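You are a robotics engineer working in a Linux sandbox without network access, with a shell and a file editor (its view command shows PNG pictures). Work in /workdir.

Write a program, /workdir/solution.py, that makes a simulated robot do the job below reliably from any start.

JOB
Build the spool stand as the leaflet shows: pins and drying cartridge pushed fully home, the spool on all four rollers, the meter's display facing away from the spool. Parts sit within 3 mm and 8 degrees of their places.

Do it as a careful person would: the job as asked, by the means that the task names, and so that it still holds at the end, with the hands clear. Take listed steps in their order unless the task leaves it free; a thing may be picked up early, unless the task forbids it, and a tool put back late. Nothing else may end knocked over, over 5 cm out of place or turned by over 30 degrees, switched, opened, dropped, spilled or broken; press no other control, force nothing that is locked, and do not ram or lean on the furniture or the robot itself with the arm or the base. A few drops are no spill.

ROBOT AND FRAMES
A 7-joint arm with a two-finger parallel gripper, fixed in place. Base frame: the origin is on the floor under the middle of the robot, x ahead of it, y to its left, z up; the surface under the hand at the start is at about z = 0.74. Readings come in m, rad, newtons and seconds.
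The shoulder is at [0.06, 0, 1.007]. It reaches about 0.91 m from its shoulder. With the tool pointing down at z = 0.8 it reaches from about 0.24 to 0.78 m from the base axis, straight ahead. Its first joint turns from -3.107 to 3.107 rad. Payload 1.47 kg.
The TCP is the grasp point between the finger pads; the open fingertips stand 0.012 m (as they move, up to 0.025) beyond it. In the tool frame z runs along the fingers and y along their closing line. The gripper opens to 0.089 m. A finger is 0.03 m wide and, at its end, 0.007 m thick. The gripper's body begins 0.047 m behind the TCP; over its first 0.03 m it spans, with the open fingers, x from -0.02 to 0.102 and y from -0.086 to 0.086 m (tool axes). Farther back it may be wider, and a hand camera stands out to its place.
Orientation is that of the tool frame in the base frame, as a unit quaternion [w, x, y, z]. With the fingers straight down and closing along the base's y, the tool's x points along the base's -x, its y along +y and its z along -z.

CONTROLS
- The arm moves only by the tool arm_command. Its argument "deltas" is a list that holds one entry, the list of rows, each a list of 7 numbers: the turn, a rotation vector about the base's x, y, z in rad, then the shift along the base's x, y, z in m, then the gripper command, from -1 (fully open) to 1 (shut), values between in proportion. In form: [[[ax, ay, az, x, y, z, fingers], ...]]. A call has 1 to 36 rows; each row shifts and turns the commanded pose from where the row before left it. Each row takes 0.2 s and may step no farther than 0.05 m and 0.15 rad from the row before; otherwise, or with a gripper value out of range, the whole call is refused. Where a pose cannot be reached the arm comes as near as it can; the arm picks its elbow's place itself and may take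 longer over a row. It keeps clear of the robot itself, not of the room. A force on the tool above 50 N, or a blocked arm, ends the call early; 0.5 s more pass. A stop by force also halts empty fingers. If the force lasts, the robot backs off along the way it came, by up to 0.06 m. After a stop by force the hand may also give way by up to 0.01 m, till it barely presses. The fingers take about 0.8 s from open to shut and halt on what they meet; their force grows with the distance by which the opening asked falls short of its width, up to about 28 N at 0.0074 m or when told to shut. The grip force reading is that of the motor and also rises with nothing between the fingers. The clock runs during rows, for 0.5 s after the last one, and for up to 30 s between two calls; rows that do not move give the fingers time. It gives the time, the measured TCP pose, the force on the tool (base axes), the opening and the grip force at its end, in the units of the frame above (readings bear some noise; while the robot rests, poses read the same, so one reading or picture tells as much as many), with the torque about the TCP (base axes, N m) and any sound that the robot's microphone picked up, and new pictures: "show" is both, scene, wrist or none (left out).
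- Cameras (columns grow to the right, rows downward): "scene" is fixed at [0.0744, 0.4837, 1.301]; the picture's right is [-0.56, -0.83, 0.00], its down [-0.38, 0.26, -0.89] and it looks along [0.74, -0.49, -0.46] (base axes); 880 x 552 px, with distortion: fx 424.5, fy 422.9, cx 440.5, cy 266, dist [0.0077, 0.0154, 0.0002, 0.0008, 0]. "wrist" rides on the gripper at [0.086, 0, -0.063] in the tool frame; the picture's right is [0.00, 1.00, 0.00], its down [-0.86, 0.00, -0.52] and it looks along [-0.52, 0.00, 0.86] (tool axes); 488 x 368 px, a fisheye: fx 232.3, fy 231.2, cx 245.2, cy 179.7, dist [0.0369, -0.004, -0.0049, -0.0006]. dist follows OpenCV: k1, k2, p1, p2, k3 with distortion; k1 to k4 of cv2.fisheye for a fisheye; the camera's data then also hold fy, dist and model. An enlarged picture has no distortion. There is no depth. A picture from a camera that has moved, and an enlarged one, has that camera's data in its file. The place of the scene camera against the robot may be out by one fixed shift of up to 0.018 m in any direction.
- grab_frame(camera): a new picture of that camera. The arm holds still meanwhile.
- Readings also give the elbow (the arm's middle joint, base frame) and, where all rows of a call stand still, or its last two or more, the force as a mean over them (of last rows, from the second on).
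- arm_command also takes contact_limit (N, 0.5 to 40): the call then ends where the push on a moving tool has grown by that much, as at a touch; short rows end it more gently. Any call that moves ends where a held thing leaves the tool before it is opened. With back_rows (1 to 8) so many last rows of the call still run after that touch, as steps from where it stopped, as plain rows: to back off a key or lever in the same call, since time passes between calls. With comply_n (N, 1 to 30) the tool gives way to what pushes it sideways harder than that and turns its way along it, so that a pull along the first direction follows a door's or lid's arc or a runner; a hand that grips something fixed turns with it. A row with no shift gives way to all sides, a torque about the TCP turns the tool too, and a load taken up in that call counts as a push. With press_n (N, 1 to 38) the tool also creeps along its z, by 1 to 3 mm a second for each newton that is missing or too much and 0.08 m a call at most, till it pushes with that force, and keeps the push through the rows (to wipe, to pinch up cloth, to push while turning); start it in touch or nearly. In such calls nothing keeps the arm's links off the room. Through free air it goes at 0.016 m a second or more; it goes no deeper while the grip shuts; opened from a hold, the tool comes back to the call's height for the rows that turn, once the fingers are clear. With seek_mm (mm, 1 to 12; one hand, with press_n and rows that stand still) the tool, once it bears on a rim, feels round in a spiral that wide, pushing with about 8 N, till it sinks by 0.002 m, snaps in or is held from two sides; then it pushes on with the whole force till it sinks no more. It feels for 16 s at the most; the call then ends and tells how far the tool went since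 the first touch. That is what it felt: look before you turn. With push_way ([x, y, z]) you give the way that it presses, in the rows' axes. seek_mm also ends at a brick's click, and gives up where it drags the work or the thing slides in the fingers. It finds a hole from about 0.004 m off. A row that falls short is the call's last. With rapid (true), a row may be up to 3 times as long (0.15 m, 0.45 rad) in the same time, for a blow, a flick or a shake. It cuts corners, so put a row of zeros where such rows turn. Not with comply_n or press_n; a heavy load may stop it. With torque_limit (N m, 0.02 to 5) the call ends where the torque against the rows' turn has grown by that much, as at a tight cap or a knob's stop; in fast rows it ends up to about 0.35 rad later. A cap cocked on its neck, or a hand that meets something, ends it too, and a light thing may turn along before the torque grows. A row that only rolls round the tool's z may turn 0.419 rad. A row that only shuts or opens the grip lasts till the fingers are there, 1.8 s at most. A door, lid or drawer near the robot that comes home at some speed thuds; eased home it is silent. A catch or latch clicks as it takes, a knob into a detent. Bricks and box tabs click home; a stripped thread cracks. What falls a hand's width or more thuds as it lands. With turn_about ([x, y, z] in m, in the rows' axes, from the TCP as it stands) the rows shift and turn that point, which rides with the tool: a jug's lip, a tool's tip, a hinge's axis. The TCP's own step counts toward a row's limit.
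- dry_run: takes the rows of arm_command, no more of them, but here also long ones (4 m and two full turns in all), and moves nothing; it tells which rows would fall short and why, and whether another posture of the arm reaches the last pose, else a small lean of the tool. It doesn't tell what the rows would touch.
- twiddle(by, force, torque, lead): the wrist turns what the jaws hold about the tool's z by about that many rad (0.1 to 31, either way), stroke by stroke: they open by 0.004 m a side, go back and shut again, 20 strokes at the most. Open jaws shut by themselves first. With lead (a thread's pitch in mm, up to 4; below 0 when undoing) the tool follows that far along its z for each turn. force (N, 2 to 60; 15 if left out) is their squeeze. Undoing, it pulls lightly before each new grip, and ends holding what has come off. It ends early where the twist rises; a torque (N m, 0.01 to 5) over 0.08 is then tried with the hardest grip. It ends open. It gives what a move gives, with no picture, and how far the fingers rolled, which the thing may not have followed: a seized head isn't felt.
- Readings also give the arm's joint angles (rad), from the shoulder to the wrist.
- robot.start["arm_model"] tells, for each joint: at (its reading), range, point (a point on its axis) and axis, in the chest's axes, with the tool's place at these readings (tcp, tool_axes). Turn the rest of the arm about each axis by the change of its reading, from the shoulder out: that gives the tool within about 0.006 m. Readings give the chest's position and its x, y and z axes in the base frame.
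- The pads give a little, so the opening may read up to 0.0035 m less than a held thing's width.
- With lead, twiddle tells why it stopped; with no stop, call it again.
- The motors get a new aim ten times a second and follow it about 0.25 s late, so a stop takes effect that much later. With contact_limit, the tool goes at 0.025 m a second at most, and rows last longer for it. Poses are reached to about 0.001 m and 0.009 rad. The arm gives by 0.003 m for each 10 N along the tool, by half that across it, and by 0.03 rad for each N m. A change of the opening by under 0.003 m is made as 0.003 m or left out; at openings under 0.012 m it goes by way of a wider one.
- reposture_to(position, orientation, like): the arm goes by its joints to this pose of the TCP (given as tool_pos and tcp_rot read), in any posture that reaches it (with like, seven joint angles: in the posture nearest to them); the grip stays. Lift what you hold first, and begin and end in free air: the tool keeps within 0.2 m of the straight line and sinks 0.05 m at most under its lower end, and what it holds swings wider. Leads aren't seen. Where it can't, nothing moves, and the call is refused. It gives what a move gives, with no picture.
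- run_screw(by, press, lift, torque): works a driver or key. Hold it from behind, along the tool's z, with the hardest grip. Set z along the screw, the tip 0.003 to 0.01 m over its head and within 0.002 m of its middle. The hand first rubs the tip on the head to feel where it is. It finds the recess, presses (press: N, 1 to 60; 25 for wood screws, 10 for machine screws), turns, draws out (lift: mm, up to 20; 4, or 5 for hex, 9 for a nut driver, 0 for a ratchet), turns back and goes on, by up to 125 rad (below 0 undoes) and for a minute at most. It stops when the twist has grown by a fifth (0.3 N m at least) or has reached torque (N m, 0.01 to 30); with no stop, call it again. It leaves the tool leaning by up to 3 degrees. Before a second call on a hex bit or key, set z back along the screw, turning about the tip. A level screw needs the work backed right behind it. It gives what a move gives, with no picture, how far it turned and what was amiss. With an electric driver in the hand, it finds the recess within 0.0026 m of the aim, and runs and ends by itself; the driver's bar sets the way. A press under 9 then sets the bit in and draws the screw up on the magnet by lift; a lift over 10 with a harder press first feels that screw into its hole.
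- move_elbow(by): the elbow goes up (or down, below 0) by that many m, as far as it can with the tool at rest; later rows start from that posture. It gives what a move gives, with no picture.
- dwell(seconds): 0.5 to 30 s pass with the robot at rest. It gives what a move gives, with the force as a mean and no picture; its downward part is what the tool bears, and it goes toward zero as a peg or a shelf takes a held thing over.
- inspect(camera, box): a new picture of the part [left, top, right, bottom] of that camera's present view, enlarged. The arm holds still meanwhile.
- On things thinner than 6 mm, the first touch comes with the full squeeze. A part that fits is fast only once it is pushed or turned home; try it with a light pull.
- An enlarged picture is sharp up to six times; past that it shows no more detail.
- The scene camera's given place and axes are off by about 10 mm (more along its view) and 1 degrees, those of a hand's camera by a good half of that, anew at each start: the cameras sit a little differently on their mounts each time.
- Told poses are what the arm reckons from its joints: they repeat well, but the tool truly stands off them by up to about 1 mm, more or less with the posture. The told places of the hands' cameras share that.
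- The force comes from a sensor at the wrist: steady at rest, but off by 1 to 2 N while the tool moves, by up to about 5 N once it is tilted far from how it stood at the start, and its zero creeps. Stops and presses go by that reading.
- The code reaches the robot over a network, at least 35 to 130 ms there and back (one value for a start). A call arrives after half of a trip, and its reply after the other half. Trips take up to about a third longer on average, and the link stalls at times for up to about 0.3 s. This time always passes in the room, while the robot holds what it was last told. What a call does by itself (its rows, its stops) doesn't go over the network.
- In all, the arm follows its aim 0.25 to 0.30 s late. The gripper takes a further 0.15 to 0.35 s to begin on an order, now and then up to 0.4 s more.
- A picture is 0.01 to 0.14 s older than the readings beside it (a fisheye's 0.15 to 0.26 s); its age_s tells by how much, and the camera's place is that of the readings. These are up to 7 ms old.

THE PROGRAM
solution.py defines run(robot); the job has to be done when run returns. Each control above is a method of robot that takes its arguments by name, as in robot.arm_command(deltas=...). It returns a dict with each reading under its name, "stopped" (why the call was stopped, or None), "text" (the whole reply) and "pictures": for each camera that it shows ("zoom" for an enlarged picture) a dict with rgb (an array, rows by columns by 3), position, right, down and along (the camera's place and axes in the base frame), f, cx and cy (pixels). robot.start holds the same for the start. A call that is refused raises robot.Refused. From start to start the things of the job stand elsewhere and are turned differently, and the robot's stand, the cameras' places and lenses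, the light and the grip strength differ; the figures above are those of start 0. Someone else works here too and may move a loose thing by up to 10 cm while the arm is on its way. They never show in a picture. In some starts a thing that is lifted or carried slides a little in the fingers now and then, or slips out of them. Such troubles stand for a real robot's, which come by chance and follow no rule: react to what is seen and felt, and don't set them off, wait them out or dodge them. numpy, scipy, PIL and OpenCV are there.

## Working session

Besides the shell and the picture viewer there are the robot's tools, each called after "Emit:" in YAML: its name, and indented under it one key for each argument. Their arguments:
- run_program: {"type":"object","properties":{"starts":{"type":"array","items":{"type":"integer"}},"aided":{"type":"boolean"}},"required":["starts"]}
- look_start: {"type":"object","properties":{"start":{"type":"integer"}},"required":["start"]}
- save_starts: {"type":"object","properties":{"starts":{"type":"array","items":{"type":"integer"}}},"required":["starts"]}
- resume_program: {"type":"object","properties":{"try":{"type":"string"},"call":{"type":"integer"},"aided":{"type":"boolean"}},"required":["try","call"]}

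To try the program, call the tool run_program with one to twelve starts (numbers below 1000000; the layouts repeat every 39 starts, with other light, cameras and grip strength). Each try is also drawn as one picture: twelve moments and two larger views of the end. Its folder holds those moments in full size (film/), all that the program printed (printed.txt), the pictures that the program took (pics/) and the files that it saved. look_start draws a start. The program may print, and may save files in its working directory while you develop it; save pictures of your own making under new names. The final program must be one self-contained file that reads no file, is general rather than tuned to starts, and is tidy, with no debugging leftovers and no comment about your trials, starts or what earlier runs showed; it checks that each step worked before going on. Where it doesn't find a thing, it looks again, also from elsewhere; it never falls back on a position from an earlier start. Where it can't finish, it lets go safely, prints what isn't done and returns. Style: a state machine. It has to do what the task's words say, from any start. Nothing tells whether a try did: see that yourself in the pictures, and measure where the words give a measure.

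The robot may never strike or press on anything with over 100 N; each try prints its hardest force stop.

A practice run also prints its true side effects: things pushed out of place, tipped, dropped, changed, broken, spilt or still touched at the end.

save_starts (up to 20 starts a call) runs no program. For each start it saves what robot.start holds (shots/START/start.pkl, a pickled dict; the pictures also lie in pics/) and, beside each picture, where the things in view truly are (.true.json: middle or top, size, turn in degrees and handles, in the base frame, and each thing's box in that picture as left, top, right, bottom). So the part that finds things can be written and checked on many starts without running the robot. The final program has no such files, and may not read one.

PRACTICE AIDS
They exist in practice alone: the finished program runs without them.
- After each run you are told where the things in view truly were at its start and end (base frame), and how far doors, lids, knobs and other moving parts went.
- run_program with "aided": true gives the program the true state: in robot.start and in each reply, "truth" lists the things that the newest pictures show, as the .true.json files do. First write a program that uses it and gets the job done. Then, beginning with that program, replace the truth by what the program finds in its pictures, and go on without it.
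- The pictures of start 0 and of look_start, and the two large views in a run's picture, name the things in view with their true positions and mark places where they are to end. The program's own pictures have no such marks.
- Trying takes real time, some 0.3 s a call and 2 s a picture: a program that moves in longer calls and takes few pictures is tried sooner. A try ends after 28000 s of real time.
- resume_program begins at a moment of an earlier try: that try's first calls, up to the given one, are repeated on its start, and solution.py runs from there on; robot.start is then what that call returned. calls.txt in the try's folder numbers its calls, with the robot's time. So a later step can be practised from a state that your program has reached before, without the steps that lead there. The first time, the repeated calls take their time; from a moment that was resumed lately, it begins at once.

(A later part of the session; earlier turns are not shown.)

```bash
cd /workdir; cat src/h_job.py
```

```text
# ---------------------------------------------------------------- the job

class Job:
    """A state machine: each state is a method that returns the next one."""

    def __init__(self, robot):
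        self.arm = Arm(robot)
        self.eyes = Eyes(self.arm)
        self.world = World(self.arm.chain)
        self.step = self.thing = self.grip = self.target = self.held = self.short = None
        self.tries, self.attempts, self.surveyed = Counter(), 0, False

    def run(self):
        state = self.locate
        while state:
            state = self.perform(state)

    def perform(self, state):
        try:
            return state()
        except self.arm.robot.Refused as refusal:
            print(f"The robot refused a call: {refusal}")
            self.arm.aim = self.arm.tool
            if not self.again("refusal", 3):
                return self.report
            return self.locate if self.world.table is None else self.survey

    def again(self, what, most):
        """Counts an attempt at something within the present step; tells whether it is still allowed."""
        key = (what, self.step and self.step.name)
        self.tries[key] += 1
        return self.tries[key] <= most

    @property
    def kind(self):
        return self.step.kind

    @property
    def way(self):
        """The direction in which the present part goes into its seat."""
        return self.world.goal(self.step)[:3, 0] if self.kind.pushed else -Z

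    # ------------------------------------------------------------ moving and looking

    def travel(self, goal, low=False):
        arm, world = self.arm, self.world
        if goal is None or arm.chain.solve(goal, spare=0.02) is None:
            return False
        roll, trip = arm.joints[6], (arm.aim, goal, arm.opening, self.held is not None and (self.kind.shape, self.held))
        path = low and world.low_route(*trip, roll) or world.route(*trip, roll) or world.detour(*trip)
        if path is None:
            return False
        arrived = arm.move(*path[:-1])
        if not arrived and not arm.reading["stopped"]:
            arm.shift(-0.03 * outward(arm.aim[:3, 3]), contact_limit=4)
        arm.raise_elbow()
        if not near(arm.tool, arm.aim, 0.0018, 0.03):
            arm.aim = arm.tool
        return arrived and (near(arm.aim, goal, MM, 0.001) or arm.move(goal, contact_limit=8))

    def face(self, point, distance, yaws=np.arange(-2.8, 2.9, 0.4), suits=lambda eye: True):
        """Aims the camera at a point, from a side (yaws count from straight out) with a free line of sight."""
        poses = [viewpoint(point, heading(point) + yaw, tilt, distance) for yaw in yaws for tilt in (0, 0.26, 0.52, 0.78)]
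        poses = [T for T in poses if suits(eye := apply(T, MOUNT[:3, 3])) and not self.world.hides(point, eye)]
        return self.travel(self.world.cheapest(poses, self.arm.opening, lambda T: np.zeros(3))[0])

    def overviews(self, middle, turns):
        """Pictures of the table from high up, round about a point."""
        views = []
        radius = norm(middle[:2])
        lean = math.atan((radius - max(0.47, radius - 0.14)) / 0.46)
        for yaw in heading(middle) + np.array(turns):
            point = np.array([radius * math.cos(yaw), radius * math.sin(yaw), TABLE])
            if self.travel(viewpoint(point, yaw, 0.54 + lean, 0.46 / math.cos(lean))):
                views.append(self.eyes.frame())
        return views

    def carried(self, view):
        return [] if self.held is None else [(self.kind.shape, view.tool @ self.held)]

    def sight_base(self, view, reach=0.008):
        """Brings the base's pose up to date from a picture, if it is still about where it was."""
        world = self.world
        fit = best_fit([view], BASE, fan(flat(world.base), 2, 2), spread([4, 4, 0.5], [0.15, 0.15, 1.5]), reach,
                       world.built()[1:] + self.carried(view), keep=2)
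        found = fit.score > GOOD_FIT and fit.seen > 0.05
        world.base = fit.T if found else world.base
        return found

    def sight_fitted(self, view, step):
        """The pose of a step's part from a picture, if it is in its seat or on the way in; else None."""
        kind, goal = step.kind, self.world.goal(step)
        way = goal[:3, 0] if kind.pushed else -Z
        guesses = [moved(goal, -way * short) for short in np.arange(0, kind.entry, 0.006)]
        if kind is CARTRIDGE:
            guesses += [nudged(T, np.r_[0, 0, 0, unit(np.cross(way, Z)) * sag]) for T in guesses for sag in (0.05, 0.1)]
        slack = [4, kind.play, kind.play] if kind.pushed else [kind.play, kind.play, 3]
        fit = best_fit([view], kind.shape, guesses, doubt(kind, goal, slack, 1.5, goal[:3, :3]), 0.004,
                       self.world.built(step) + self.carried(view), keep=2 + len(guesses) // 7)
        return kind.like(fit.T, goal) if fit.score > GOOD_FIT else None

    def sight_held(self, view):
        """Brings the held part's pose in the hand up to date from a picture; tells whether it is about where it was."""
        kind, T, axes = self.kind, view.tool @ self.held, view.tool[:3, :3]
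        others = self.world.built()
        fit = best_fit([view], kind.shape, [T], doubt(kind, T, [0.7, 0.3, 1.2], [0.7, 1, 0.7], axes), 0.002, others)
        loose = doubt(kind, T, [6, 0.5, 6], [1.5, 8, 1.5], axes)
        for half, step, reach, margin in ((4, 2, 0.004, 0.08), (48, 6, 0.02, 0.15)):
            if fit.sharp < 0.8:
                guesses = fan(T, half, step, axes[:, 1], (view.tool - T)[:3, 3])
                slid = best_fit([view], kind.shape, guesses, loose, reach, others, keep=4)
                fit = slid if slid.score > max(fit.score, GOOD_FIT) + margin else fit
        if fit.score < FAIR_FIT:
            return False
        self.held = inv(view.tool) @ kind.like(fit.T, T)
        return near(view.tool @ self.held, T, 0.004, 0.09)

    def sight_seat(self, view):
        """Brings up to date what the present part is fitted to: the base, and for the cartridge the spool on it."""
        found = self.sight_base(view)
        if self.kind is CARTRIDGE and (T := self.sight_fitted(view, STEPS[-2])) is not None:
            self.world.seated["spool"] = inv(self.world.base) @ T
            return True
        return found

    def seat_view(self, wide=False):
        """A picture of the present part and its seat; a wide one, as for the large parts, takes in more of the base."""
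        part = self.arm.tool @ self.held if self.held is not None else self.world.goal(self.step)
        ends = part[:3, 3], self.world.goal(self.step)[:3, 3]
        margin = 0.05 if wide or self.kind is SPOOL else 0.035 if self.kind is CARTRIDGE else 0.02
        return self.eyes.zoom(np.mean(ends, axis=0), self.kind.shape.radius + margin + norm(ends[1] - ends[0]) / 2)

    def held_view(self):
        return self.eyes.zoom(apply(self.arm.tool, self.held[:3, 3]), self.kind.shape.radius + 0.02)

    def holding(self):
        return abs(self.arm.opening - self.grip.width) < 0.003 and self.arm.reading["grip_force"] > 4

    def tool_short_of_seat(self, distance):
        """The cartridge is kept high in the bore: rubbing on its floor would tip the spool and jam."""
        goal = self.kind.like(self.world.goal(self.step), self.arm.aim @ self.held)
        return moved(goal @ inv(self.held), Z * 0.0013 * (self.kind is CARTRIDGE) - self.way * distance)

    def way_left(self):
        """How far the held part still is from its seat, along its way in."""
        return (self.world.goal(self.step)[:3, 3] - apply(self.arm.tool, self.held[:3, 3])) @ self.way

    # ------------------------------------------------------------ states: finding things

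    def locate(self):
        """Rises into the working posture and looks for the base."""
        arm, world = self.arm, self.world
        views = [View(p, table_gain(p["rgb"], self.eyes.gain)) for p in arm.robot.start["pictures"].values()]
        patches = [(area, *point) for view in views for point, area in blobs(view, [BLUE], 15) if area > 3000]
        middle = np.array(max(patches)[1:]) if patches else arm.tool[:3, 3]
        middle = np.r_[unit(middle[:2]) * np.clip(norm(middle[:2]), 0.45, 0.7), TABLE]
        high = viewpoint(np.r_[unit(middle[:2]) * 0.47, TABLE], heading(middle), 0.54, 0.46)
        arm.reposture(high, arm.chain.solve(high))
        for yaw in (0, -0.6, 0.6, -1.2, 1.2):
            world.base = find_base(self.overviews(middle, [yaw]), [])
            if world.base is not None:
                return self.calibrate
        return self.give_up

    def calibrate(self):
        """Views the base from several sides to learn how the camera sits on the hand."""
        middle = self.world.base[:3, 3] + Z * 0.02
        views = [self.eyes.zoom(middle, 0.14) for yaw in (-2, -0.7, 0.7, 2) if self.face(middle, 0.3, [yaw])]
        base = self.eyes.calibrate(views, self.world.base)
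        if base is None:
            return self.locate if self.again("calibrate", 3) else self.give_up
        self.world.base = base
        return self.survey

    def survey(self):
        """Looks over the whole table: finds the base again, and every part that is still to be fitted."""
        world = self.world
        if not self.again("survey", 9):
            return self.give_up
        count = 3 + (self.tries["survey", self.step and self.step.name] - 1) % 3
        views = self.overviews(world.base[:3, 3], np.linspace(1, -1, count) * (0.2 * count - 0.1))
        base = find_base(views, self.carried(views[0])) if views else None
        if base is None or (plan := chart(views)).sum() < 1000:
            return self.survey
        if self.held is None:
            world.table, world.bare_spots = map_table(plan)
            world.leaflet = world.leaflet if (leaflet := find_leaflet(plan)) is None else leaflet
        if not near(base, world.base, 0.006, 0.04):
            world.base, middle = base, base[:3, 3] + Z * 0.02
            if self.face(middle, 0.33):
                self.sight_base(self.eyes.zoom(middle, 0.14), 0.02)
        for kind in KINDS:
            self.take_stock(kind, views)
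        self.surveyed = True
        if any(self.missing(kind) for kind in KINDS) and self.again("search", 2):
            return self.survey
        return self.choose if self.held is None else self.carry

    def missing(self, kind):
        """How many parts of a kind are neither fitted, nor held, nor known to lie somewhere."""
        wanted = sum(step.kind is kind and step.name not in self.world.seated for step in STEPS)
        known = sum(thing.kind is kind for thing in self.world.loose) + (self.held is not None and self.kind is kind)
        return max(0, wanted - known)

    def take_stock(self, kind, views):
        """Forgets the parts of a kind that are gone from their places, and looks closely at new ones."""
        world = self.world
        screens = [] if world.leaflet is None else [(LEAFLET, world.leaflet)]
        spots = [(point, view) for view in views for point, area in blobs(view, kind.tones, kind.stored.height)
                 if kind.areas[0] < area < kind.areas[1] and world.inland(point) > -0.02
                 and view.shows(point[None], screens + self.carried(view))[0]]
        close = 0.01 + 0.6 * kind.shape.radius
        world.loose = [thing for thing in world.loose if thing.kind is not kind
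                       or any(norm((point - thing.T[:3, 3])[:2]) < close for point, _ in spots)]
        witnesses = [len({view for other, view in spots if norm(other - point) < close}) for point, _ in spots]
        ranks = [(world.unlikely(kind, point), -n, norm(point - view.eye)) for (point, view), n in zip(spots, witnesses)]
        tried, most = [], self.missing(kind) + 4
        for point, view in (spots[n] for n in sorted(range(len(spots)), key=ranks.__getitem__)):
            parts = world.built()[1:] + [(thing.kind.shape, thing.T) for thing in world.loose]
            if (self.missing(kind) and len(tried) < most and all(norm(point - p) > close for p in tried)
                    and view.shows(point[None], parts)[0]):
                tried.append(point)
                self.examine(kind, point)

    def examine(self, kind, point):
        """Looks closely for a part near a point, from a second side too unless it is in its holder, and notes it."""
        world, views, thing = self.world, [], None

        def suits(eye):
            if thing and kind is METER and facing(views[0].eye, thing.T) < 0.45:
                return facing(eye, thing.T) > 0.48
            return all(angle(eye - point, view.eye - point) > 0.5 for view in views)

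        while len(views) < 2 and not (thing and thing.stored) and self.face(point, 0.22 + kind.shape.radius, suits=suits):
            views.append(self.eyes.zoom(point, 0.025 + 1.3 * kind.shape.radius))
            thing = identify(views, kind, point, world.floors(point), world.built() + self.carried(views[-1]))
        if thing and all(apart(thing.T, T)[0] > 0.008 for shape, T in world.solids() if shape is kind.shape):
            thing.front_known = kind is not METER or settle_display(views, thing)
            world.loose.append(thing)

    # ------------------------------------------------------------ states: taking a part

    def choose(self):
        """Takes up the leaflet's next step, and picks the part and the grip for it."""
        world = self.world
        self.step = next((step for step in STEPS if step.name not in world.seated), None)
        if self.step is None:
            return self.review if self.again("review", 2) else self.park
        if self.surveyed:
            return self.draw_base
        goal = world.goal(self.step)
        things = [thing for thing in world.loose if thing.kind is self.kind]
        entered = [thing for thing in things if world.partly_in(self.step, thing.T)]
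        if entered and self.kind.pushed:
            world.loose.remove(entered[0])
            return self.check
        plans = [(*world.grasping(thing, goal), thing) for thing in things if thing.front_known]
        if not plans or min(plan[2] for plan in plans) == math.inf:
            world.loose = [thing for thing in world.loose if thing not in things]
            return self.survey
        self.grip, self.target, _, self.thing = min(plans, key=lambda plan: plan[2] + apart(plan[3].T, goal)[0])
        return self.reach

    def draw_base(self):
        """If that eases the work still to do, takes hold of the base and slides it a little."""
        arm, world = self.arm, self.world
        self.surveyed, plan = False, world.drawing()
        if plan is None or not self.again("draw", 2):
            return self.choose
        shift, grip = plan
        arm.set_opening(grip.opening)
        if (self.travel(backed(world.base @ grip.T, STAND_OFF))
                and self.sight_base(self.eyes.zoom(apply(world.base, grip.T[:3, 3]), 0.1))):
            T = world.base @ grip.T
            if arm.move(backed(T, STAND_OFF - 0.005), T, step=0.015, contact_limit=4):
                arm.squeeze(grip.width)
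                arm.shift(shift, step=0.005, contact_limit=15)
                arm.set_opening(grip.opening)
            arm.move(backed(arm.aim, STAND_OFF), step=0.015)
        return self.survey

    def reach(self):
        """Goes to just short of the part and looks at it again."""
        arm, thing = self.arm, self.thing
        arm.set_opening(self.grip.opening)
        if not self.again("reach", 10):
            return self.give_up
        if self.travel(backed(self.target, STAND_OFF)):
            view = self.eyes.zoom(thing.T[:3, 3], 0.012 + 1.2 * thing.kind.shape.radius)
            fit = refit([view], thing, self.world.built(), 0.012)
            if fit.score > GOOD_FIT:
                T = thing.kind.like(fit.T, thing.T)
                stayed = near(T, thing.T, 0.005, 0.08)
                self.target, thing.T = T @ inv(thing.T) @ self.target, T
                return self.grasp if stayed else self.choose
        self.world.loose.remove(thing)
        return self.survey

    def grasp(self):
        """Closes on the part."""
        arm, thing = self.arm, self.thing
        self.world.loose.remove(thing)
        arm.move(backed(self.target, STAND_OFF - 0.005), self.target, step=0.015, contact_limit=4)
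        if apart(arm.tool, self.target)[0] < 0.003:
            arm.squeeze(self.grip.width)
            if self.holding():
                self.held, self.attempts = inv(self.target) @ thing.T, 0
                self.world.empty_holders += thing.holder()
                return self.lift
            arm.set_opening(self.grip.opening)
        arm.move(backed(arm.aim, STAND_OFF), step=0.015)
        return self.survey

    def lift(self):
        """Lifts the part out and sees how it has come to lie in the hand."""
        self.arm.shift(Z * 0.02, step=0.008)
        if self.holding():
            self.sight_held(self.held_view())
        return self.carry

    def lost(self):
        """The part has left the fingers: looks for it."""
        print(f"The {self.kind.name} slipped out of the fingers.")
        self.held = None
        self.arm.set_opening(self.grip.opening)
        self.arm.shift(Z * 0.03)
        return self.survey

    # ------------------------------------------------------------ states: fitting a part

    def carry(self):
        """Brings the part over its seat, unless it is held too badly for that."""
        kind, world = self.kind, self.world
        if not self.holding():
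            return self.lost
        if not self.again("carry", 14):
            return self.give_up
        home = world.placing(kind, world.goal(self.step), self.held, self.grip.opening)[0]
        if home is None or self.attempts >= 4 or apart(self.held, inv(self.grip.T))[0] > 0.016:
            return self.set_down
        arrived = self.travel(moved(home, -self.way * (kind.entry + HOVER)), low=True)
        return self.lost if not self.holding() else self.align if arrived else self.survey

    def align(self):
        """Sees how the part lies in the hand and where its seat is; holds it just before that and looks once more."""
        self.attempts += 1
        if not self.sight_held(self.held_view()):
            return self.carry
        if not self.sight_seat(self.seat_view(wide=True)):
            return self.survey
        self.arm.move(self.tool_short_of_seat(self.kind.entry + 0.005), step=0.015, contact_limit=5)
        if self.holding() and self.sight_held(view := self.seat_view()) and self.sight_seat(view):
            return self.slide_in if self.kind.pushed else self.lower_in
        self.arm.shift(-self.way * HOVER)
        return self.carry

    def lower_in(self):
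        """Lowers the part into its seat; where it stops on the rim, feels round for the opening."""
        arm, kind = self.arm, self.kind
        arm.move(self.tool_short_of_seat(kind.entry + 0.002), step=0.002)
        for _ in range(2):
            if self.way_left() > 0.0015:
                arm.move(self.tool_short_of_seat(-0.002), step=0.0015, contact_limit=4)
        if self.way_left() > kind.entry - 0.003 and self.holding():
            arm.seek(-Z, 6, 3)
        for force in (4, 12):
            if 0.0015 < self.way_left() < kind.entry - 0.003:
                arm.shift(-Z * (self.way_left() + 0.002 + force * 0.0003), step=0.002, contact_limit=force)
        if not self.holding():
            return self.lost
        view = self.seat_view()
        self.sight_seat(view)
        self.sight_held(view)
        if self.way_left() < 0.0025:
            return self.release
        arm.shift(Z * (kind.entry + HOVER - self.way_left()), step=0.01)
        return self.carry

    def slide_in(self):
        """Pushes the part in from the side in stages, watching that what takes it is not pushed away.

        The first push is aimed a hair away from the base's middle, the way the base would yield.
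        """
        arm, kind = self.arm, self.kind
        aside = self.world.base[:3, 1] * 0.008 * self.step.seat[1, 3]
        arm.move(moved(self.tool_short_of_seat(kind.entry + 0.002), aside))
        left = kind.entry
        for share in (0.22, 0.38, 0.3, 0.3):
            stage = max(left - share * kind.entry, -0.0005)
            arm.move(moved(self.tool_short_of_seat(stage), aside), step=0.004, contact_limit=6)
            if not self.holding():
                return self.lost
            view = self.seat_view()
            self.sight_seat(view)
            self.sight_held(view)
            left, aside = self.way_left(), 0
            if left < 0.001 or left > stage + 0.003:
                break
        if left < kind.entry / 2:
            return self.release
        arm.shift(-self.way * (kind.entry - left + HOVER), step=0.005)
        return self.carry

    def release(self):
        arm = self.arm
        arm.set_opening(self.grip.opening)
        self.held = None
        arm.move(backed(arm.aim, 0.015), backed(arm.aim, STAND_OFF), step=0.015)
        return self.check

    def check(self):
        """Looks, from more sides if need be, whether the part sits where it belongs."""
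        world, kind, step = self.world, self.kind, self.step
        T = None
        for yaws in (None, (0, -1, 1), (-2, 2)):
            if T is None and (yaws is None or self.face(world.goal(step)[:3, 3], 0.2 + kind.shape.radius, yaws)):
                world.seated[step.name] = inv(world.base) @ world.goal(step)
                view = self.seat_view()
                if self.sight_seat(view):
                    T = self.sight_fitted(view, step)
                del world.seated[step.name]
        if T is None or not self.again("check", 8):
            return self.survey
        goal, thing = world.goal(step), Thing(kind, T)
        if kind is METER and self.face(T[:3, 3], 0.24, suits=lambda eye: facing(eye, T) > 0.48):
            settle_display([self.eyes.zoom(T[:3, 3], 0.05)], thing)
        distance, turned = apart(thing.T, goal)
        self.short = max(0.0, (goal - T)[:3, 3] @ self.way)
        if kind.pushed and world.partly_in(step, T):
            if self.again("first press", 1) or (self.short > 0.001 and self.again("press", 2)):
                return self.press_home
        if distance < 0.0025 and turned < 0.1:
            world.seated[step.name] = inv(world.base) @ T
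            print(f"Fitted: {step.name}, {distance / MM:.1f} mm and {math.degrees(turned):.1f} degrees off.")
        else:
            world.loose.append(thing)
        return self.choose

    def press_home(self):
        """Squeezes the part and what takes it between the fingers, so that nothing else is pushed along."""
        arm, way, width, short = self.arm, self.way, self.kind.squeezes[0].width, self.short
        T, _, opening = self.world.squeezing(self.step, short)
        arm.set_opening(opening)
        if T is not None and self.travel(backed(T, STAND_OFF)):
            if arm.move(T, step=0.005, contact_limit=4):
                for left in np.arange(short - 0.002, 0, -0.003):
                    arm.move(moved(T, way * (short - left) / 2))
                    arm.set_opening(width + left + 0.002)
                arm.move(moved(T, way * short / 2))
                arm.set_opening(0)
                arm.set_opening(arm.opening + 0.007)
            arm.move(backed(arm.aim, STAND_OFF), step=0.015)
        return self.check

    def set_down(self):
        """Lays the part on the table in a way that lets it be taken better."""
        world, goal = self.world, self.world.goal(self.step)
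        best, least = None, 2 * REGRASP
        for thing, T in itertools.islice(world.layings(self.kind, self.held, self.grip.opening), 40):
            if least >= REGRASP and (cost := world.grasping(thing, goal)[2]) < least:
                best, least = T, cost
        return self.survey if best is not None and self.again("set down", 4) and self.lay(best) else self.give_up

    def lay(self, T):
        """Lowers the held part at a tool pose until it touches, and lets go."""
        arm = self.arm
        if not self.travel(moved(T, Z * HOVER), low=True) and self.holding():
            return False
        if self.holding():
            arm.shift(-Z * 2 * HOVER, step=0.002, contact_limit=3)
        self.release()
        return True

    # ------------------------------------------------------------ states: ending

    def review(self):
        """Looks at the finished stand from several sides, and takes up again any step whose seat shows no part."""
        world = self.world
        middle, doubted = apply(world.base, [0, 0, 0.06]), {step.name: False for step in STEPS if step.kind is not ROLLER}
        for yaw in (0, -1, 1, -2, 2, -2.6, 2.6):
            if doubted and self.face(middle, 0.3, [yaw]) and self.sight_base(view := self.eyes.zoom(middle, 0.15)):
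                for step in (step for step in STEPS if step.name in doubted):
                    goal, T = world.goal(step), self.sight_fitted(view, step)
                    doubted[step.name] |= Outline(view, step.kind.shape, goal, world.built(step)).seen > 0.2
                    if T is not None and apart(T, goal)[0] < 0.003:
                        del doubted[step.name]
        world.seated = {name: T for name, T in world.seated.items() if not doubted.get(name)}
        return self.choose if any(doubted.values()) else self.park

    def give_up(self):
        """Lays down what the hand still holds: on a bare spot, or else right where it is."""
        if self.held is not None:
            ways = itertools.islice(self.world.layings(self.kind, self.held, self.grip.opening), 4)
            if not any(self.lay(T) for _, T in ways):
                self.arm.shift(Z * (TABLE - self.arm.aim[2, 3]), step=0.004, contact_limit=3)
                self.release()
        return self.park

    def park(self):
        """Takes the hand up and away."""
        self.arm.shift(Z * np.clip(1.0 - self.arm.aim[2, 3], 0, 0.15))
        return self.report

    def report(self):
        missing = [step.name for step in STEPS if step.name not in self.world.seated]
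        print("Not done: " + ", ".join(missing) + "." if missing else "The spool stand is built.")


def run(robot):
    Job(robot).run()
```

```bash
cd /workdir; cat src/e_parts.py src/f_world.py
```

```text
# ---------------------------------------------------------------- the parts and the leaflet's steps

Grip = namedtuple("Grip", "T width opening cost")
Rest = namedtuple("Rest", "rotation height period")
Holder = namedtuple("Holder", "height xs ys top plate")
Step = namedtuple("Step", "name kind seat")
UPRIGHT, ON_END, ON_FACE = np.eye(3), turn(Y * math.pi / 2), turn(X * math.pi / 2)
HOLDER_PLATE = 4.5
LEANS = (0, 15, 30, 45)
BOTH_WAYS = (0, -15, 15, -30, 30, -45, 45)


def grips(point, forward, width, leans, beyond, room=99, cost=0.0):
    """Ways to hold a part at a point, in its own axes (mm, degrees).

    The fingers come down leaning towards forward, end beyond the point, and stay within room of it on that side.
    """
    found = []
    for lean in np.radians(leans):
        s, c = math.sin(lean), math.cos(lean)
        approach, across = forward * s - Z * c, forward * c + Z * s
        depth = min(beyond, (room - 3 * c) / s) if s > 0 else beyond
        back = max(0, 16 - (room - depth * s) / abs(c))
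        place = (np.array(point) + approach * depth - across * back) * MM - approach * tip_depth(width * MM)
        found += [Grip(pose(np.c_[x, np.cross(approach, x), approach], place), width * MM, (width + 12) * MM, cost)
                  for x in (across, -across)]
    return found


def rescues(point, forward, width, beyond):
    """Ways to take a part out of a tight spot: with the middle or either edge of the fingers."""
    edges = [grip for way in (forward, -forward) for grip in grips(point, way, width, (0, 10, 25, 40), beyond, 4.5, 3)]
    return grips(point, forward, width, [0], beyond, cost=2.5) + edges


class Kind:
    """What is known of a sort of part. Round parts lie along their x axis; lengths are given in mm.

    areas bound its patch in a picture, entry is its way from first touch to home, play its slack in the seat,
    rests are the ways it can lie, and squeezes are the grips that press it home against what takes it.
    """

    def __init__(self, name, shape, tones, areas, entry, play, rests, grips, holder=None, squeezes=(),
                 is_round=False, reversible=False):
        self.name, self.shape, self.tones, self.areas = name, shape, tones, areas
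        self.entry, self.play, self.rests, self.squeezes = entry * MM, play, rests, squeezes
        narrow = [grip._replace(opening=grip.width + 4.5 * MM, cost=grip.cost + 2) for grip in grips]
        self.grips = sorted(grips + narrow, key=lambda grip: grip.cost)
        self.is_round, self.pushed = is_round, bool(squeezes)
        rolls = np.radians(np.arange(0, 360, 10)) if is_round else [0]
        self.twins = [level((0, 0, 0), yaw) @ pose(turn(X * roll))
                      for yaw in ([0, math.pi] if reversible else [0]) for roll in rolls]
        self.holder = holder and Shape([(PLAIN, box(holder.xs, holder.ys, (-holder.height, holder.top))),
                                        (PLAIN, box(*holder.plate, (-holder.height, HOLDER_PLATE - holder.height)))], step=2)
        self.stored = Rest(UPRIGHT, holder.height, 180 if reversible else 360) if holder else rests[0]

    def like(self, T, other):
        """Of the poses that look the same as T, the one nearest to the other."""
        T = min((T @ twin for twin in self.twins), key=lambda twin: -np.trace(twin[:3, :3].T @ other[:3, :3]))
        return pose(swing(other[:3, 0], T[:3, 0]) @ other[:3, :3], T[:3, 3]) if self.is_round else T


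ROLLER = Kind("roller", roller_shape(), [ORANGE], (90, 1100), entry=24.5, play=0.6, is_round=True, reversible=True,
              rests=[Rest(UPRIGHT, 15, 180), Rest(ON_END, 6, 1)],
              holder=Holder(23.6, (-9.5, 9.5), (-10.5, 10.5), -9, [(-30, 30), (-27, 27)]),
              grips=grips((0, 0, 0), X, 30, LEANS[:2], 12) + grips((0, 0, 0), X, 30, LEANS, 8, cost=0.4)
              + grips((0, 0, 0), X, 30, (30, 45, 60), 8, 4.8, 1)
              + rescues((0, 0, 0), X, 30, 4) + rescues((0, 0, 8), Y, 12, 6))
PIN = Kind("pin", pin_shape(), [YELLOW], (60, 500), entry=25, play=0.25, is_round=True,
           rests=[Rest(UPRIGHT, 8, 360), Rest(turn(Y * 0.168), 6.8, 360), Rest(ON_END.T, 19, 1)],
           holder=Holder(23.5, (-16, 14), (-4.5, 4.5), -4, [(-41, 99), (-28, 28)]),
           grips=grips((-12.5, 0, 0), X, 16, [0], 10, 4.5) + grips((-12.5, 0, 0), X, 16, LEANS, 6, 4.5, 0.3)
           + rescues((-12.5, 0, 0), X, 16, 3.5) 
           + [grip._replace(T=pose(turn(Y * tilt)) @ grip.T) for grip in rescues((0, 0, 0), Y, 38, 3.5) for tilt in (0, -0.168)],
           squeezes=grips((-0.5, 0, 4), Y, 37, [0], 0))
GUIDE = Kind("guide", guide_shape(), [GREEN], (120, 2000), entry=12, play=0.4, reversible=True,
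             rests=[Rest(UPRIGHT, 37, 180), Rest(ON_FACE, 6, 360), Rest(turn(Y * 1.539), 10.2, 360)],
             holder=Holder(41.5, (-12.3, 12.3), (-9.3, 9.3), -28.5, [(-30, 30), (-26, 26)]),
             grips=grips((0, 0, 26), X, 12, LEANS, 14) + grips((0, 0, 18), X, 12, (45, 60, 90), 8, 8, 1)
             + grips((0, 0, 2), Y, 18, (45, 60, 85), 4.5, 4.8, 1))
METER = Kind("meter", meter_shape(), [DARK], (280, 1900), entry=8, play=0.4,
             rests=[Rest(UPRIGHT, 16, 180), Rest(ON_FACE, 7, 360), Rest(ON_END, 16, 360),
                    Rest(ON_FACE @ ON_FACE, 16, 180)],
             grips=grips((0, 0, 6), X, 14, BOTH_WAYS[:3], 8) + grips((0, 0, 8), X, 14, BOTH_WAYS[3:], 3, cost=0.3)
             + grips((0, 0, 2), X, 14, (-60, 60, -90, 90, -135, 135, -150, 150), 2, cost=1)
             + grips((0, 0, 6), Y, 32, BOTH_WAYS[:5], 7, cost=0.5)
             + [grip for side in (-Y, Y) for grip in grips((0, 0, 13), side, 32, (38, 45, 60, 85), 5, 5.8, 1)])
SPOOL = Kind("spool", spool_shape(), [RED, BLACK], (3500, 26000), entry=8, play=1.5, is_round=True, reversible=True,
             rests=[Rest(UPRIGHT, 70, 180), Rest(ON_END, 21.8, 1)],
             holder=Holder(87.5, (-40, 40), (-50, 50), -57, [(-40, 40), (-50, 50)]),
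             grips=grips((0, 0, 48), Y, 44, [0], 18))
CARTRIDGE = Kind("cartridge", cartridge_shape(), [WHITE, PALE], (1200, 3800), entry=40, play=1, is_round=True,
                 rests=[Rest(turn(Y * 0.108), 27.7, 360), Rest(ON_END, 29.5, 1)],
                 holder=Holder(36, (-11, 32), (-27, 27), -20, [(-23, 32), (-27, 27)]),
                 grips=grips((-21.5, 0, 0), X, 24, LEANS + (60,), 12, 6.5) + grips((-25, 0, 0), X, 24, (0, 7), 4.5, 4.5, 1),
                 squeezes=grips((9.8, 0, 23), Y, 47, [0], 0))
KINDS = [SPOOL, CARTRIDGE, ROLLER, PIN, GUIDE, METER]

def seat(x, y, z, yaw=0.0):
    return level(np.array([x, y, z]) * MM, yaw)


FORKS = [(side, y) for y in FORK_ROWS for side in (-1, 1)]
HUB_Y = sum(FORK_ROWS) / 2
HUB_Z = AXLE_Z - 1 + math.sqrt(82.5 ** 2 - (FORK_ROWS[1] - HUB_Y) ** 2)
STEPS = [*(Step(f"roller {n + 1}", ROLLER, seat(side * FORK_X, y, AXLE_Z - 1.3)) for n, (side, y) in enumerate(FORKS)),
         *(Step(f"pin {n + 1}", PIN, seat(side * (FORK_OUTSIDE - 6), y, AXLE_Z, math.pi * (side > 0)))
           for n, (side, y) in enumerate(FORKS)),
         Step("guide", GUIDE, seat(*GUIDE_SOCKET, PLATE_Z + 37)),
         Step("meter", METER, seat(*METER_SOCKET, PLATE_Z + 16)),
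         Step("spool", SPOOL, seat(0, HUB_Y, HUB_Z)),
         Step("cartridge", CARTRIDGE, seat(11.4, HUB_Y, HUB_Z - 0.9, math.pi))]

BASE_GRIPS = [*(grip for y in FORK_ROWS for grip in grips((0, y, AXLE_Z), Y, 2 * FORK_OUTSIDE, BOTH_WAYS[:5], 10)),
              *grips((*GUIDE_SOCKET, 19.5), X, 18.6, [0], 5.5, cost=1),
              *grips((*GUIDE_SOCKET, 19.5), Y, 24.6, [0], 5.5, cost=1)]
GUIDED_GRIPS = grips((*GUIDE_SOCKET, PLATE_Z + 63), X, 12, BOTH_WAYS[:5], 14)


# ---------------------------------------------------------------- the work place and ways through it

FAR = 0.02
STAND_OFF = 0.05
HOVER = 0.012
REGRASP = 20
TILT = 0.6


class Thing:
    """A loose part: it lies in one of its usual ways (settled), perhaps in its holder, or anyhow."""

    def __init__(self, kind, T, settled=False, stored=False):
        self.kind, self.T, self.settled, self.stored = kind, T, settled, stored
        self.front_known = True

    def holder(self):
        return [(self.kind.holder, level(self.T[:3, 3], heading(self.T[:3, 0])))] if self.stored else []


def backed(T, distance):
    """A tool pose drawn back along the fingers."""
    return moved(T, -distance * T[:3, 2])


def lean_cost(T):
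    lean = angle(T[:3, 2], -Z)
    return (lean / 0.55) ** 2 if lean < 1.2 else math.inf


def gap_between(shape, T, solids):
    """The least distance, up to FAR, from a shape to the table and to some solids."""
    least = min(FAR, apply(T, shape.hull)[:, 2].min() - TABLE)
    for other, place in solids:
        there = inv(place) @ T
        if least > 0 and norm(apply(there, shape.middle) - other.middle) < shape.radius + other.radius + FAR:
            for a, b, b_in_a in ((other, shape, there), (shape, other, inv(there))):
                points = apply(b_in_a, b.sparse)
                points = points[((points > a.hull.min(0) - FAR) & (points < a.hull.max(0) + FAR)).all(1)]
                least = a.gaps(points, FAR).min(initial=least) if len(points) else least
    return least


def standing_cost(kind, grip):
    """The cost of setting a part upright on the bare table with a grip."""
    T = pose(kind.rests[0].rotation, Z * (TABLE + kind.rests[0].height * MM)) @ grip.T
    return lean_cost(T) if min(gap_between(shape, T, []) for shape in hand_shapes(40)) > MM else math.inf


class Relief:
    """A height map of the table and some solids, all grown by a margin."""
    CELL = 0.003
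    STEPS = np.arange(-1.2, 1.2, CELL) + CELL / 2

    def __init__(self, solids, margin):
        self.heights = np.full((len(self.STEPS),) * 2, TABLE + margin)
        for shape, T in solids:
            for corners, planes in zip(shape.corners, shape.planes):
                corners, (a, b, c, d) = apply(T, corners), (planes @ inv(T)).T
                xs, ys = map(slice, self.cells(corners.min(0) - margin), self.cells(corners.max(0) + margin) + 1)
                c = np.where(abs(c) < 1e-6, 1e-6, c)
                z = (margin - d - self.STEPS[xs, None, None] * a - self.STEPS[ys, None] * b) / c
                top, bottom = z[..., c > 0].min(-1), z[..., c < 0].max(-1)
                self.heights[xs, ys] = np.maximum(self.heights[xs, ys], np.where(top > bottom, top, 0))

    def cells(self, points):
        return np.clip(np.round((points[..., :2] - self.STEPS[0]) / self.CELL), 0, len(self.STEPS) - 1).astype(int)

    def under(self, points):
        cells = self.cells(points)
        return self.heights[cells[..., 0], cells[..., 1]]


class World:
    """Where things are believed to be, and where the hand can go among them."""

    def __init__(self, chain):
        self.chain = chain
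        self.base = self.leaflet = self.table = None
        self.loose, self.empty_holders, self.bare_spots = [], [], []
        self.seated = {}

    def built(self, without=None):
        """The base and the parts on it, as shapes with their poses."""
        parts = [(step.kind.shape, self.base @ self.seated[step.name]) for step in STEPS
                 if step.name in self.seated and step is not without]
        return [] if self.base is None else [(BASE, self.base)] + parts

    def around(self):
        """All else on the table, as shapes with their poses."""
        leaflet = [] if self.leaflet is None else [(LEAFLET, self.leaflet)]
        holders = [holder for thing in self.loose for holder in thing.holder()] + self.empty_holders
        return leaflet + holders + [(thing.kind.shape, thing.T) for thing in self.loose]

    def solids(self):
        return self.built() + self.around()

    def partly_in(self, step, T):
        """Whether a part at T has entered the seat of a step."""
        goal = self.goal(step)
        way, offset = goal[:3, 0] if step.kind.pushed else -Z, (goal - T)[:3, 3]
        return norm(np.cross(offset, way)) < 0.003 and offset @ way < step.kind.entry - 0.003

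    def floors(self, point):
        """The heights of what a part near a point may be lying on."""
        on_base = bool((abs(apply(inv(self.base), point)[:2]) < [0.07, 0.11]).all())
        on_holder = any(norm((T[:3, 3] - point)[:2]) < 0.09 for _, T in self.empty_holders)
        return TABLE + np.array([0] + [PLATE_Z] * on_base + [HOLDER_PLATE] * on_holder) * MM

    def inland(self, point):
        """How far a point lies inside the table's edge."""
        return cv2.pointPolygonTest(self.table, (float(point[0]), float(point[1])), True)

    def unlikely(self, kind, point):
        """Whether a patch of a kind's colour may well be the table's edge, or a shadow on another part's holder."""
        spot = [(*point[:2], TABLE + 0.002)]
        return self.inland(point) < 0.015 or not kind.holder and any(
            shape.gaps(apply(inv(T), spot), FAR)[0] < 0.008 for shape, T in self.around())

    def goal(self, step):
        """Where a step's part belongs; the cartridge goes by where the spool really sits."""
        if step.kind is CARTRIDGE and "spool" in self.seated:
            return self.base @ self.seated["spool"] @ inv(STEPS[-2].seat) @ step.seat
        return self.base @ step.seat

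    def hides(self, point, eye):
        """Whether something tall stands in or near a line of sight."""
        return any(shape.crosses(apply(inv(T), [point]), apply(inv(T), eye), 0.3, 0.015)[0]
                   for shape, T in self.solids() if shape in (LEAFLET, SPOOL.shape, GUIDE.shape))

    def gaps(self, T, opening, solids):
        hand = hand_shapes(round(opening / MM))
        return gap_between(hand.fingers, T, solids), gap_between(hand.bulk, T, solids)

    def clearance(self, T, opening, load):
        """The least gap that the hand leaves at a pose, with a load (a shape and its pose in the hand) if given."""
        solids = self.solids()
        return min(*self.gaps(T, opening, solids), gap_between(load[0], T @ load[1], solids) if load else FAR)

    def strain(self, T, opening, back):
        """The cost of working at a tool pose that is come to from a little way back; infinite if it can't be."""
        if apply(T, hand_shapes(round(opening / MM)).fingers.hull)[:, 2].min() < TABLE + 0.5 * MM:
            return math.inf
        postures = [self.chain.solve(there, spare=0.05) for there in (moved(T, back + Z * 0.03), moved(T, back), T)]
        if any(joints is None for joints in postures):
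            return math.inf
        solids = self.solids()
        fingers, bulk = np.min([self.gaps(moved(T, back * t), opening, solids) for t in (0, 0.5, 1)], axis=0)
        if fingers < 0.3 * MM or bulk < 1.5 * MM:
            return math.inf
        twisted, stretched = (postures[-1][6] / 3) ** 4, max(0, 1.0 - postures[-1][3])
        tight = fingers < 0.8 * MM or bulk < 3 * MM or not all(self.chain.has_spare(j, 0.17) for j in postures)
        blind = self.hides(apply(T, Z * 0.025), apply(T, MOUNT[:3, 3]))
        return 0.3 * twisted + 0.5 * stretched + 0.6 * (1 - bulk / FAR) ** 2 + 0.6 * blind + 4 * tight

    def cheapest(self, poses, opening, back=lambda T: -STAND_OFF * T[:3, 2], limit=math.inf):
        """Of some tool poses, the best one to work at and its cost; no pose if all cost more than the limit."""
        best = None
        for T in sorted(poses, key=lean_cost):
            if lean_cost(T) >= limit:
                break
            cost = lean_cost(T) + self.strain(T, opening, back(T))
            if cost < limit:
                best, limit = T, cost
        return best, (math.inf if best is None else limit)

    def placing(self, kind, goal, held, opening, limit=math.inf):
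        """The best tool pose that brings a part, held so in the hand, to a goal."""
        way = goal[:3, 0] if kind.pushed else -Z
        return self.cheapest([goal @ twin @ inv(held) for twin in kind.twins], opening,
                             lambda T: -way * (kind.entry + HOVER), limit)

    def grasping(self, thing, goal):
        """The best grip that takes a part, its tool pose, and the cost.

        The cost counts a REGRASP if the grip can't go on to the goal, and two if it can't even set the part upright.
        """
        kind, best, limit = thing.kind, (None, None), math.inf
        upright = kind.like(thing.T, level((0, 0, 0), heading(thing.T[:3, 0])))
        for grip in kind.grips:
            poses = [upright @ twin @ grip.T for twin in kind.twins]
            T, cost = self.cheapest(poses, grip.opening, limit=limit - grip.cost)
            if T is not None:
                cost += grip.cost
                placing = self.placing(kind, goal, inv(grip.T), grip.opening, limit - cost)[1]
                cost += min(placing, REGRASP + min(standing_cost(kind, grip), REGRASP))
                if cost < limit:
                    best, limit = (grip, T), cost
        return *best, limit

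    def squeezing(self, step, short):
        """The best tool pose to squeeze home a part that is so short of its seat, the cost, and the opening to come with."""
        goal, squeezes = self.goal(step), step.kind.squeezes
        opening = min(WIDEST, squeezes[0].width + short + 0.007)
        return *self.cheapest([moved(goal @ grip.T, -goal[:3, 0] * short / 2) for grip in squeezes], opening), opening

    def shifted(self, shift):
        """A copy in which the base stands somewhere else."""
        trial = copy.copy(self)
        trial.base, trial.seated = moved(self.base, shift), dict(self.seated)
        return trial

    def hardship(self, shift):
        """The mean cost of the work still to do on the base, if it were shifted so, give or take a little."""
        total = 0.0
        for error in (X, Y, -X, -Y):
            trial = self.shifted(shift + 0.007 * error)
            for step in (step for step in STEPS if step.name not in self.seated):
                kind, least = step.kind, REGRASP
                taken = [thing for thing in trial.loose if thing.kind is kind]
                trial.loose = [thing for thing in trial.loose if thing not in taken]
                trial.empty_holders = trial.empty_holders + [holder for thing in taken for holder in thing.holder()]
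                for grip in kind.grips[:12]:
                    cost = trial.placing(kind, trial.goal(step), inv(grip.T), grip.opening, least - grip.cost)[1]
                    least = min(least, cost + grip.cost)
                total += least + (min(trial.squeezing(step, 0.002)[1], 5) if kind.pushed else 0)
                trial.seated[step.name] = step.seat
        return total / 4

    def drawing(self):
        """A short slide for the base and the grip for it, if it stands barely within reach or too near to something."""
        best, least, others = None, self.hardship(np.zeros(3)) - 1.5, self.around()
        relief, inland = Relief(others, 0.008), min(0.13, self.inland(self.base[:3, 3]))
        holds = GUIDED_GRIPS if "guide" in self.seated else BASE_GRIPS
        for length, yaw in itertools.product((0.03, 0.045, 0.015), np.radians([0, -40, 40, -80, 80, -130, 130, 180])):
            shift = turn(Z * yaw) @ outward(self.base[:3, 3]) * -length
            trial = self.shifted(shift)
            free = (relief.under(apply(trial.base, BASE.sparse)).max() < TABLE + 0.009
                    and gap_between(BASE, moved(self.base, shift / 2), others) > MM
                    and self.inland(trial.base[:3, 3]) > inland)
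            if least > 3.5 and free and (cost := self.hardship(shift)) < least:
                costs = [grip.cost + max(world.cheapest([world.base @ grip.T], grip.opening)[1] for world in (self, trial))
                         for grip in holds]
                if min(costs) < math.inf:
                    best, least = (shift, holds[np.argmin(costs)]), cost
        return best

    def layings(self, kind, held, opening):
        """Ways to lay a held part on bare table: the part as it would lie, and the tool's pose."""
        handy = outward(self.base[:3, 3]) * 0.45
        spots = [spot for spot in self.bare_spots if norm(spot[:2]) > 0.33
                 and all(norm((spot - thing.T[:3, 3])[:2]) > 0.05 + thing.kind.shape.radius for thing in self.loose)]
        for spot in sorted(spots, key=lambda spot: norm((spot - handy)[:2]))[:24:4]:
            for rest in kind.rests:
                for yaw in np.radians(np.arange(0, 360, 45)):
                    goals = [level(spot + Z * (rest.height + 3) * MM, yaw) @ pose(rest.rotation) @ level((0, 0, 0), flip)
                             for flip in ((0, math.pi) if kind is METER else (0,))]
                    T = self.cheapest([goal @ twin @ inv(held) for goal in goals for twin in kind.twins], opening)[0]
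                    if T is not None and gap_between(kind.shape, moved(T @ held, Z * FAR), self.solids()) > 0.01:
                        yield Thing(kind, moved(T @ held, -Z * 3 * MM), True), T

    def turning(self, start, goal, roll):
        """The tool's turn to a goal, from the last joint's angle roll: about the upright, and in its own axes."""
        joints = self.chain.solve(goal, spare=0)
        spin = wrap(self.chain.bearing(goal[:3, 3]) - self.chain.bearing(start[:3, 3])) - (joints[6] - roll)
        D = goal[:3, :3] @ start[:3, :3].T
        spin += wrap(math.atan2(D[1, 0] - D[0, 1], D[0, 0] + D[1, 1]) - spin)
        return spin, turn_of(start[:3, :3].T @ turn(-Z * spin) @ goal[:3, :3])

    def route(self, start, goal, opening, load, roll):
        """Poses that lead up, across and down to a goal, as low as is clear."""
        spin, rest = self.turning(start, goal, roll)

        def clear(T, margin, laden):
            return self.clearance(T, opening, laden and load) > margin

        def pull(T):
            """How far a pose has to be drawn towards the robot to be well within reach."""
            return next((by for by in np.arange(0, 0.24, 0.02)
                         if self.chain.solve(moved(T, (0.01 - by) * outward(T[:3, 3])), spare=0) is not None), 0.06)

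        lowest = max(start[2, 3], goal[2, 3])
        for height in np.arange(lowest, max(lowest, 1.12) + 0.01, 0.025):
            a, b = np.r_[start[:2, 3], height], np.r_[goal[:2, 3], height]
            count = 2 + int(max(norm(b - a) / 0.035, (abs(spin) + norm(rest)) / 0.135))
            across = []
            for t in np.linspace(0, 1, count):
                place = a + t * (b - a)
                place[:2] *= max(1.0, min(0.32, norm(a[:2]), norm(b[:2])) / norm(place[:2]))
                across.append(pose(turn(Z * spin * t) @ start[:3, :3] @ turn(rest * t), place))
            pulls = (np.array([pull(T) for T in across]) - 0.02 * abs(np.subtract.outer(*[range(count)] * 2))).max(1)
            across = [moved(T, -by * outward(T[:3, 3])) for T, by in zip(across, pulls)]
            if (all(clear(T, 0.015, True) for T in across)
                    and all(clear(T, 0, norm((T - start)[:2, 3]) > MM) for T in between(start, across[0], 0.02))
                    and all(clear(T, 0, True) for T in between(across[-1], goal, 0.02))):
                return across + [goal]
        return None

    def detour(self, start, goal, opening, load):
        """Poses that lead to a goal by any free way, found by growing branches from both ends to random poses."""
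        lifted = between(start, moved(start, Z * 0.03), 0.015)
        margin = np.clip(min(self.clearance(T, opening, load) for T in (lifted[-1], goal)) - MM, 2 * MM, 0.01)
        trees, random = ([lifted], [[goal]]), np.random.default_rng(0)

        def free(T):
            return self.chain.solve(T, spare=0.05) is not None and self.clearance(T, opening, load) > margin

        def grow(tree, target):
            path = min(tree, key=lambda path: np.dot(apart(path[-1], target), [1, 0.1]))
            tree.append(path + list(itertools.takewhile(free, between(path[-1], target, 0.015))))
            return tree[-1][-1]

        for n in range(200):
            place = (start + random.random() * (goal - start))[:3, 3] + random.normal([0, 0, 0.08], 0.07)
            lean = turn(unit(np.cross(place, Z)) * random.uniform(0, 0.6))
            end = grow(trees[n % 2], pose(lean @ hand_down(random.uniform(-math.pi, math.pi)), place))
            if max(apart(grow(trees[1 - n % 2], end), end)) < MM:
                return trees[0][-1] + trees[1][-1][::-1]
        return None

    def low_route(self, start, goal, opening, load, roll):
        """Poses that carry a load just over the table, round or over what is in the way, so that it can't fall far.

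        A roller is tilted on the way where the arm allows it: if it fell, it would topple rather than roll off.
        """
        relief, (spin, rest) = Relief(self.solids(), 0.005 + 0.2 * load[0].radius), self.turning(start, goal, roll)
        hand, way = hand_shapes(round(opening / MM)), (goal - start)[:3, 3]
        shares = np.linspace(0, 1, 24 + int(max(norm(way) / 0.005, (abs(spin) + norm(rest)) / 0.05)))
        body, ways = np.vstack([hand.fingers.sparse, hand.bulk.sparse, apply(load[1], load[0].sparse)]), []

        def rotation(t, tilt):
            return turn(Z * spin * t) @ start[:3, :3] @ turn(rest * t) @ turn(Y * tilt * min(1, 8 * t, 8 - 8 * t))

        for tilt in (0, TILT, -TILT) if load[0] is ROLLER.shape else (0,):
            rotations = np.array([rotation(t, tilt) for t in shares])
            turned = np.array([norm(turn_of(b @ a.T)) for a, b in zip(rotations, rotations[1:])])
            points = body @ rotations.transpose(0, 2, 1)
            for bow, skew in [(0, 1), *itertools.product(norm(way) * np.linspace(-0.6, 0.6, 10), (0.6, 1, 1.7))]:
                places = start[:3, 3] + np.outer(shares, way)
                places += np.outer(bow * np.sin(math.pi * shares ** skew), unit(np.cross(Z, way)))
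                least = (relief.under(points + places[:, None]) - points[..., 2]).max(1) + 0.003
                least[[0, -1]] = np.maximum(least[[0, -1]], places[[0, -1], 2])
                run = np.r_[0, np.cumsum(np.maximum(norm(np.diff(places[:, :2], axis=0), axis=1), 0.05 * turned))]
                places[:, 2] = (least - 1.5 * abs(run[:, None] - run)).max(1)
                rows = np.maximum(norm(np.diff(places, axis=0), axis=1) / 0.018, turned / 0.13)
                falls = places[:, 2] + points[..., 2].min(1) - TABLE
                risk = falls * [1 if self.inland(p) > 0.1 else 3 for p in places] * (0.4 if tilt else 1)
                ways.append((rows @ risk[1:], tilt, places, np.r_[0, np.cumsum(rows)]))
        for _, tilt, places, rows in sorted(ways, key=lambda way: way[0]):
            picks = np.interp(np.linspace(0, rows[-1], 2 + int(rows[-1])), rows, shares)
            path = [pose(rotation(t, tilt), [np.interp(t, shares, c) for c in places.T]) for t in picks]
            if all(self.chain.solve(T, spare=0.2 if tilt else 0.03) is not None for T in path[1:-1]):
                return between(start, path[0], 0.008) + path + [goal]
        return None
```

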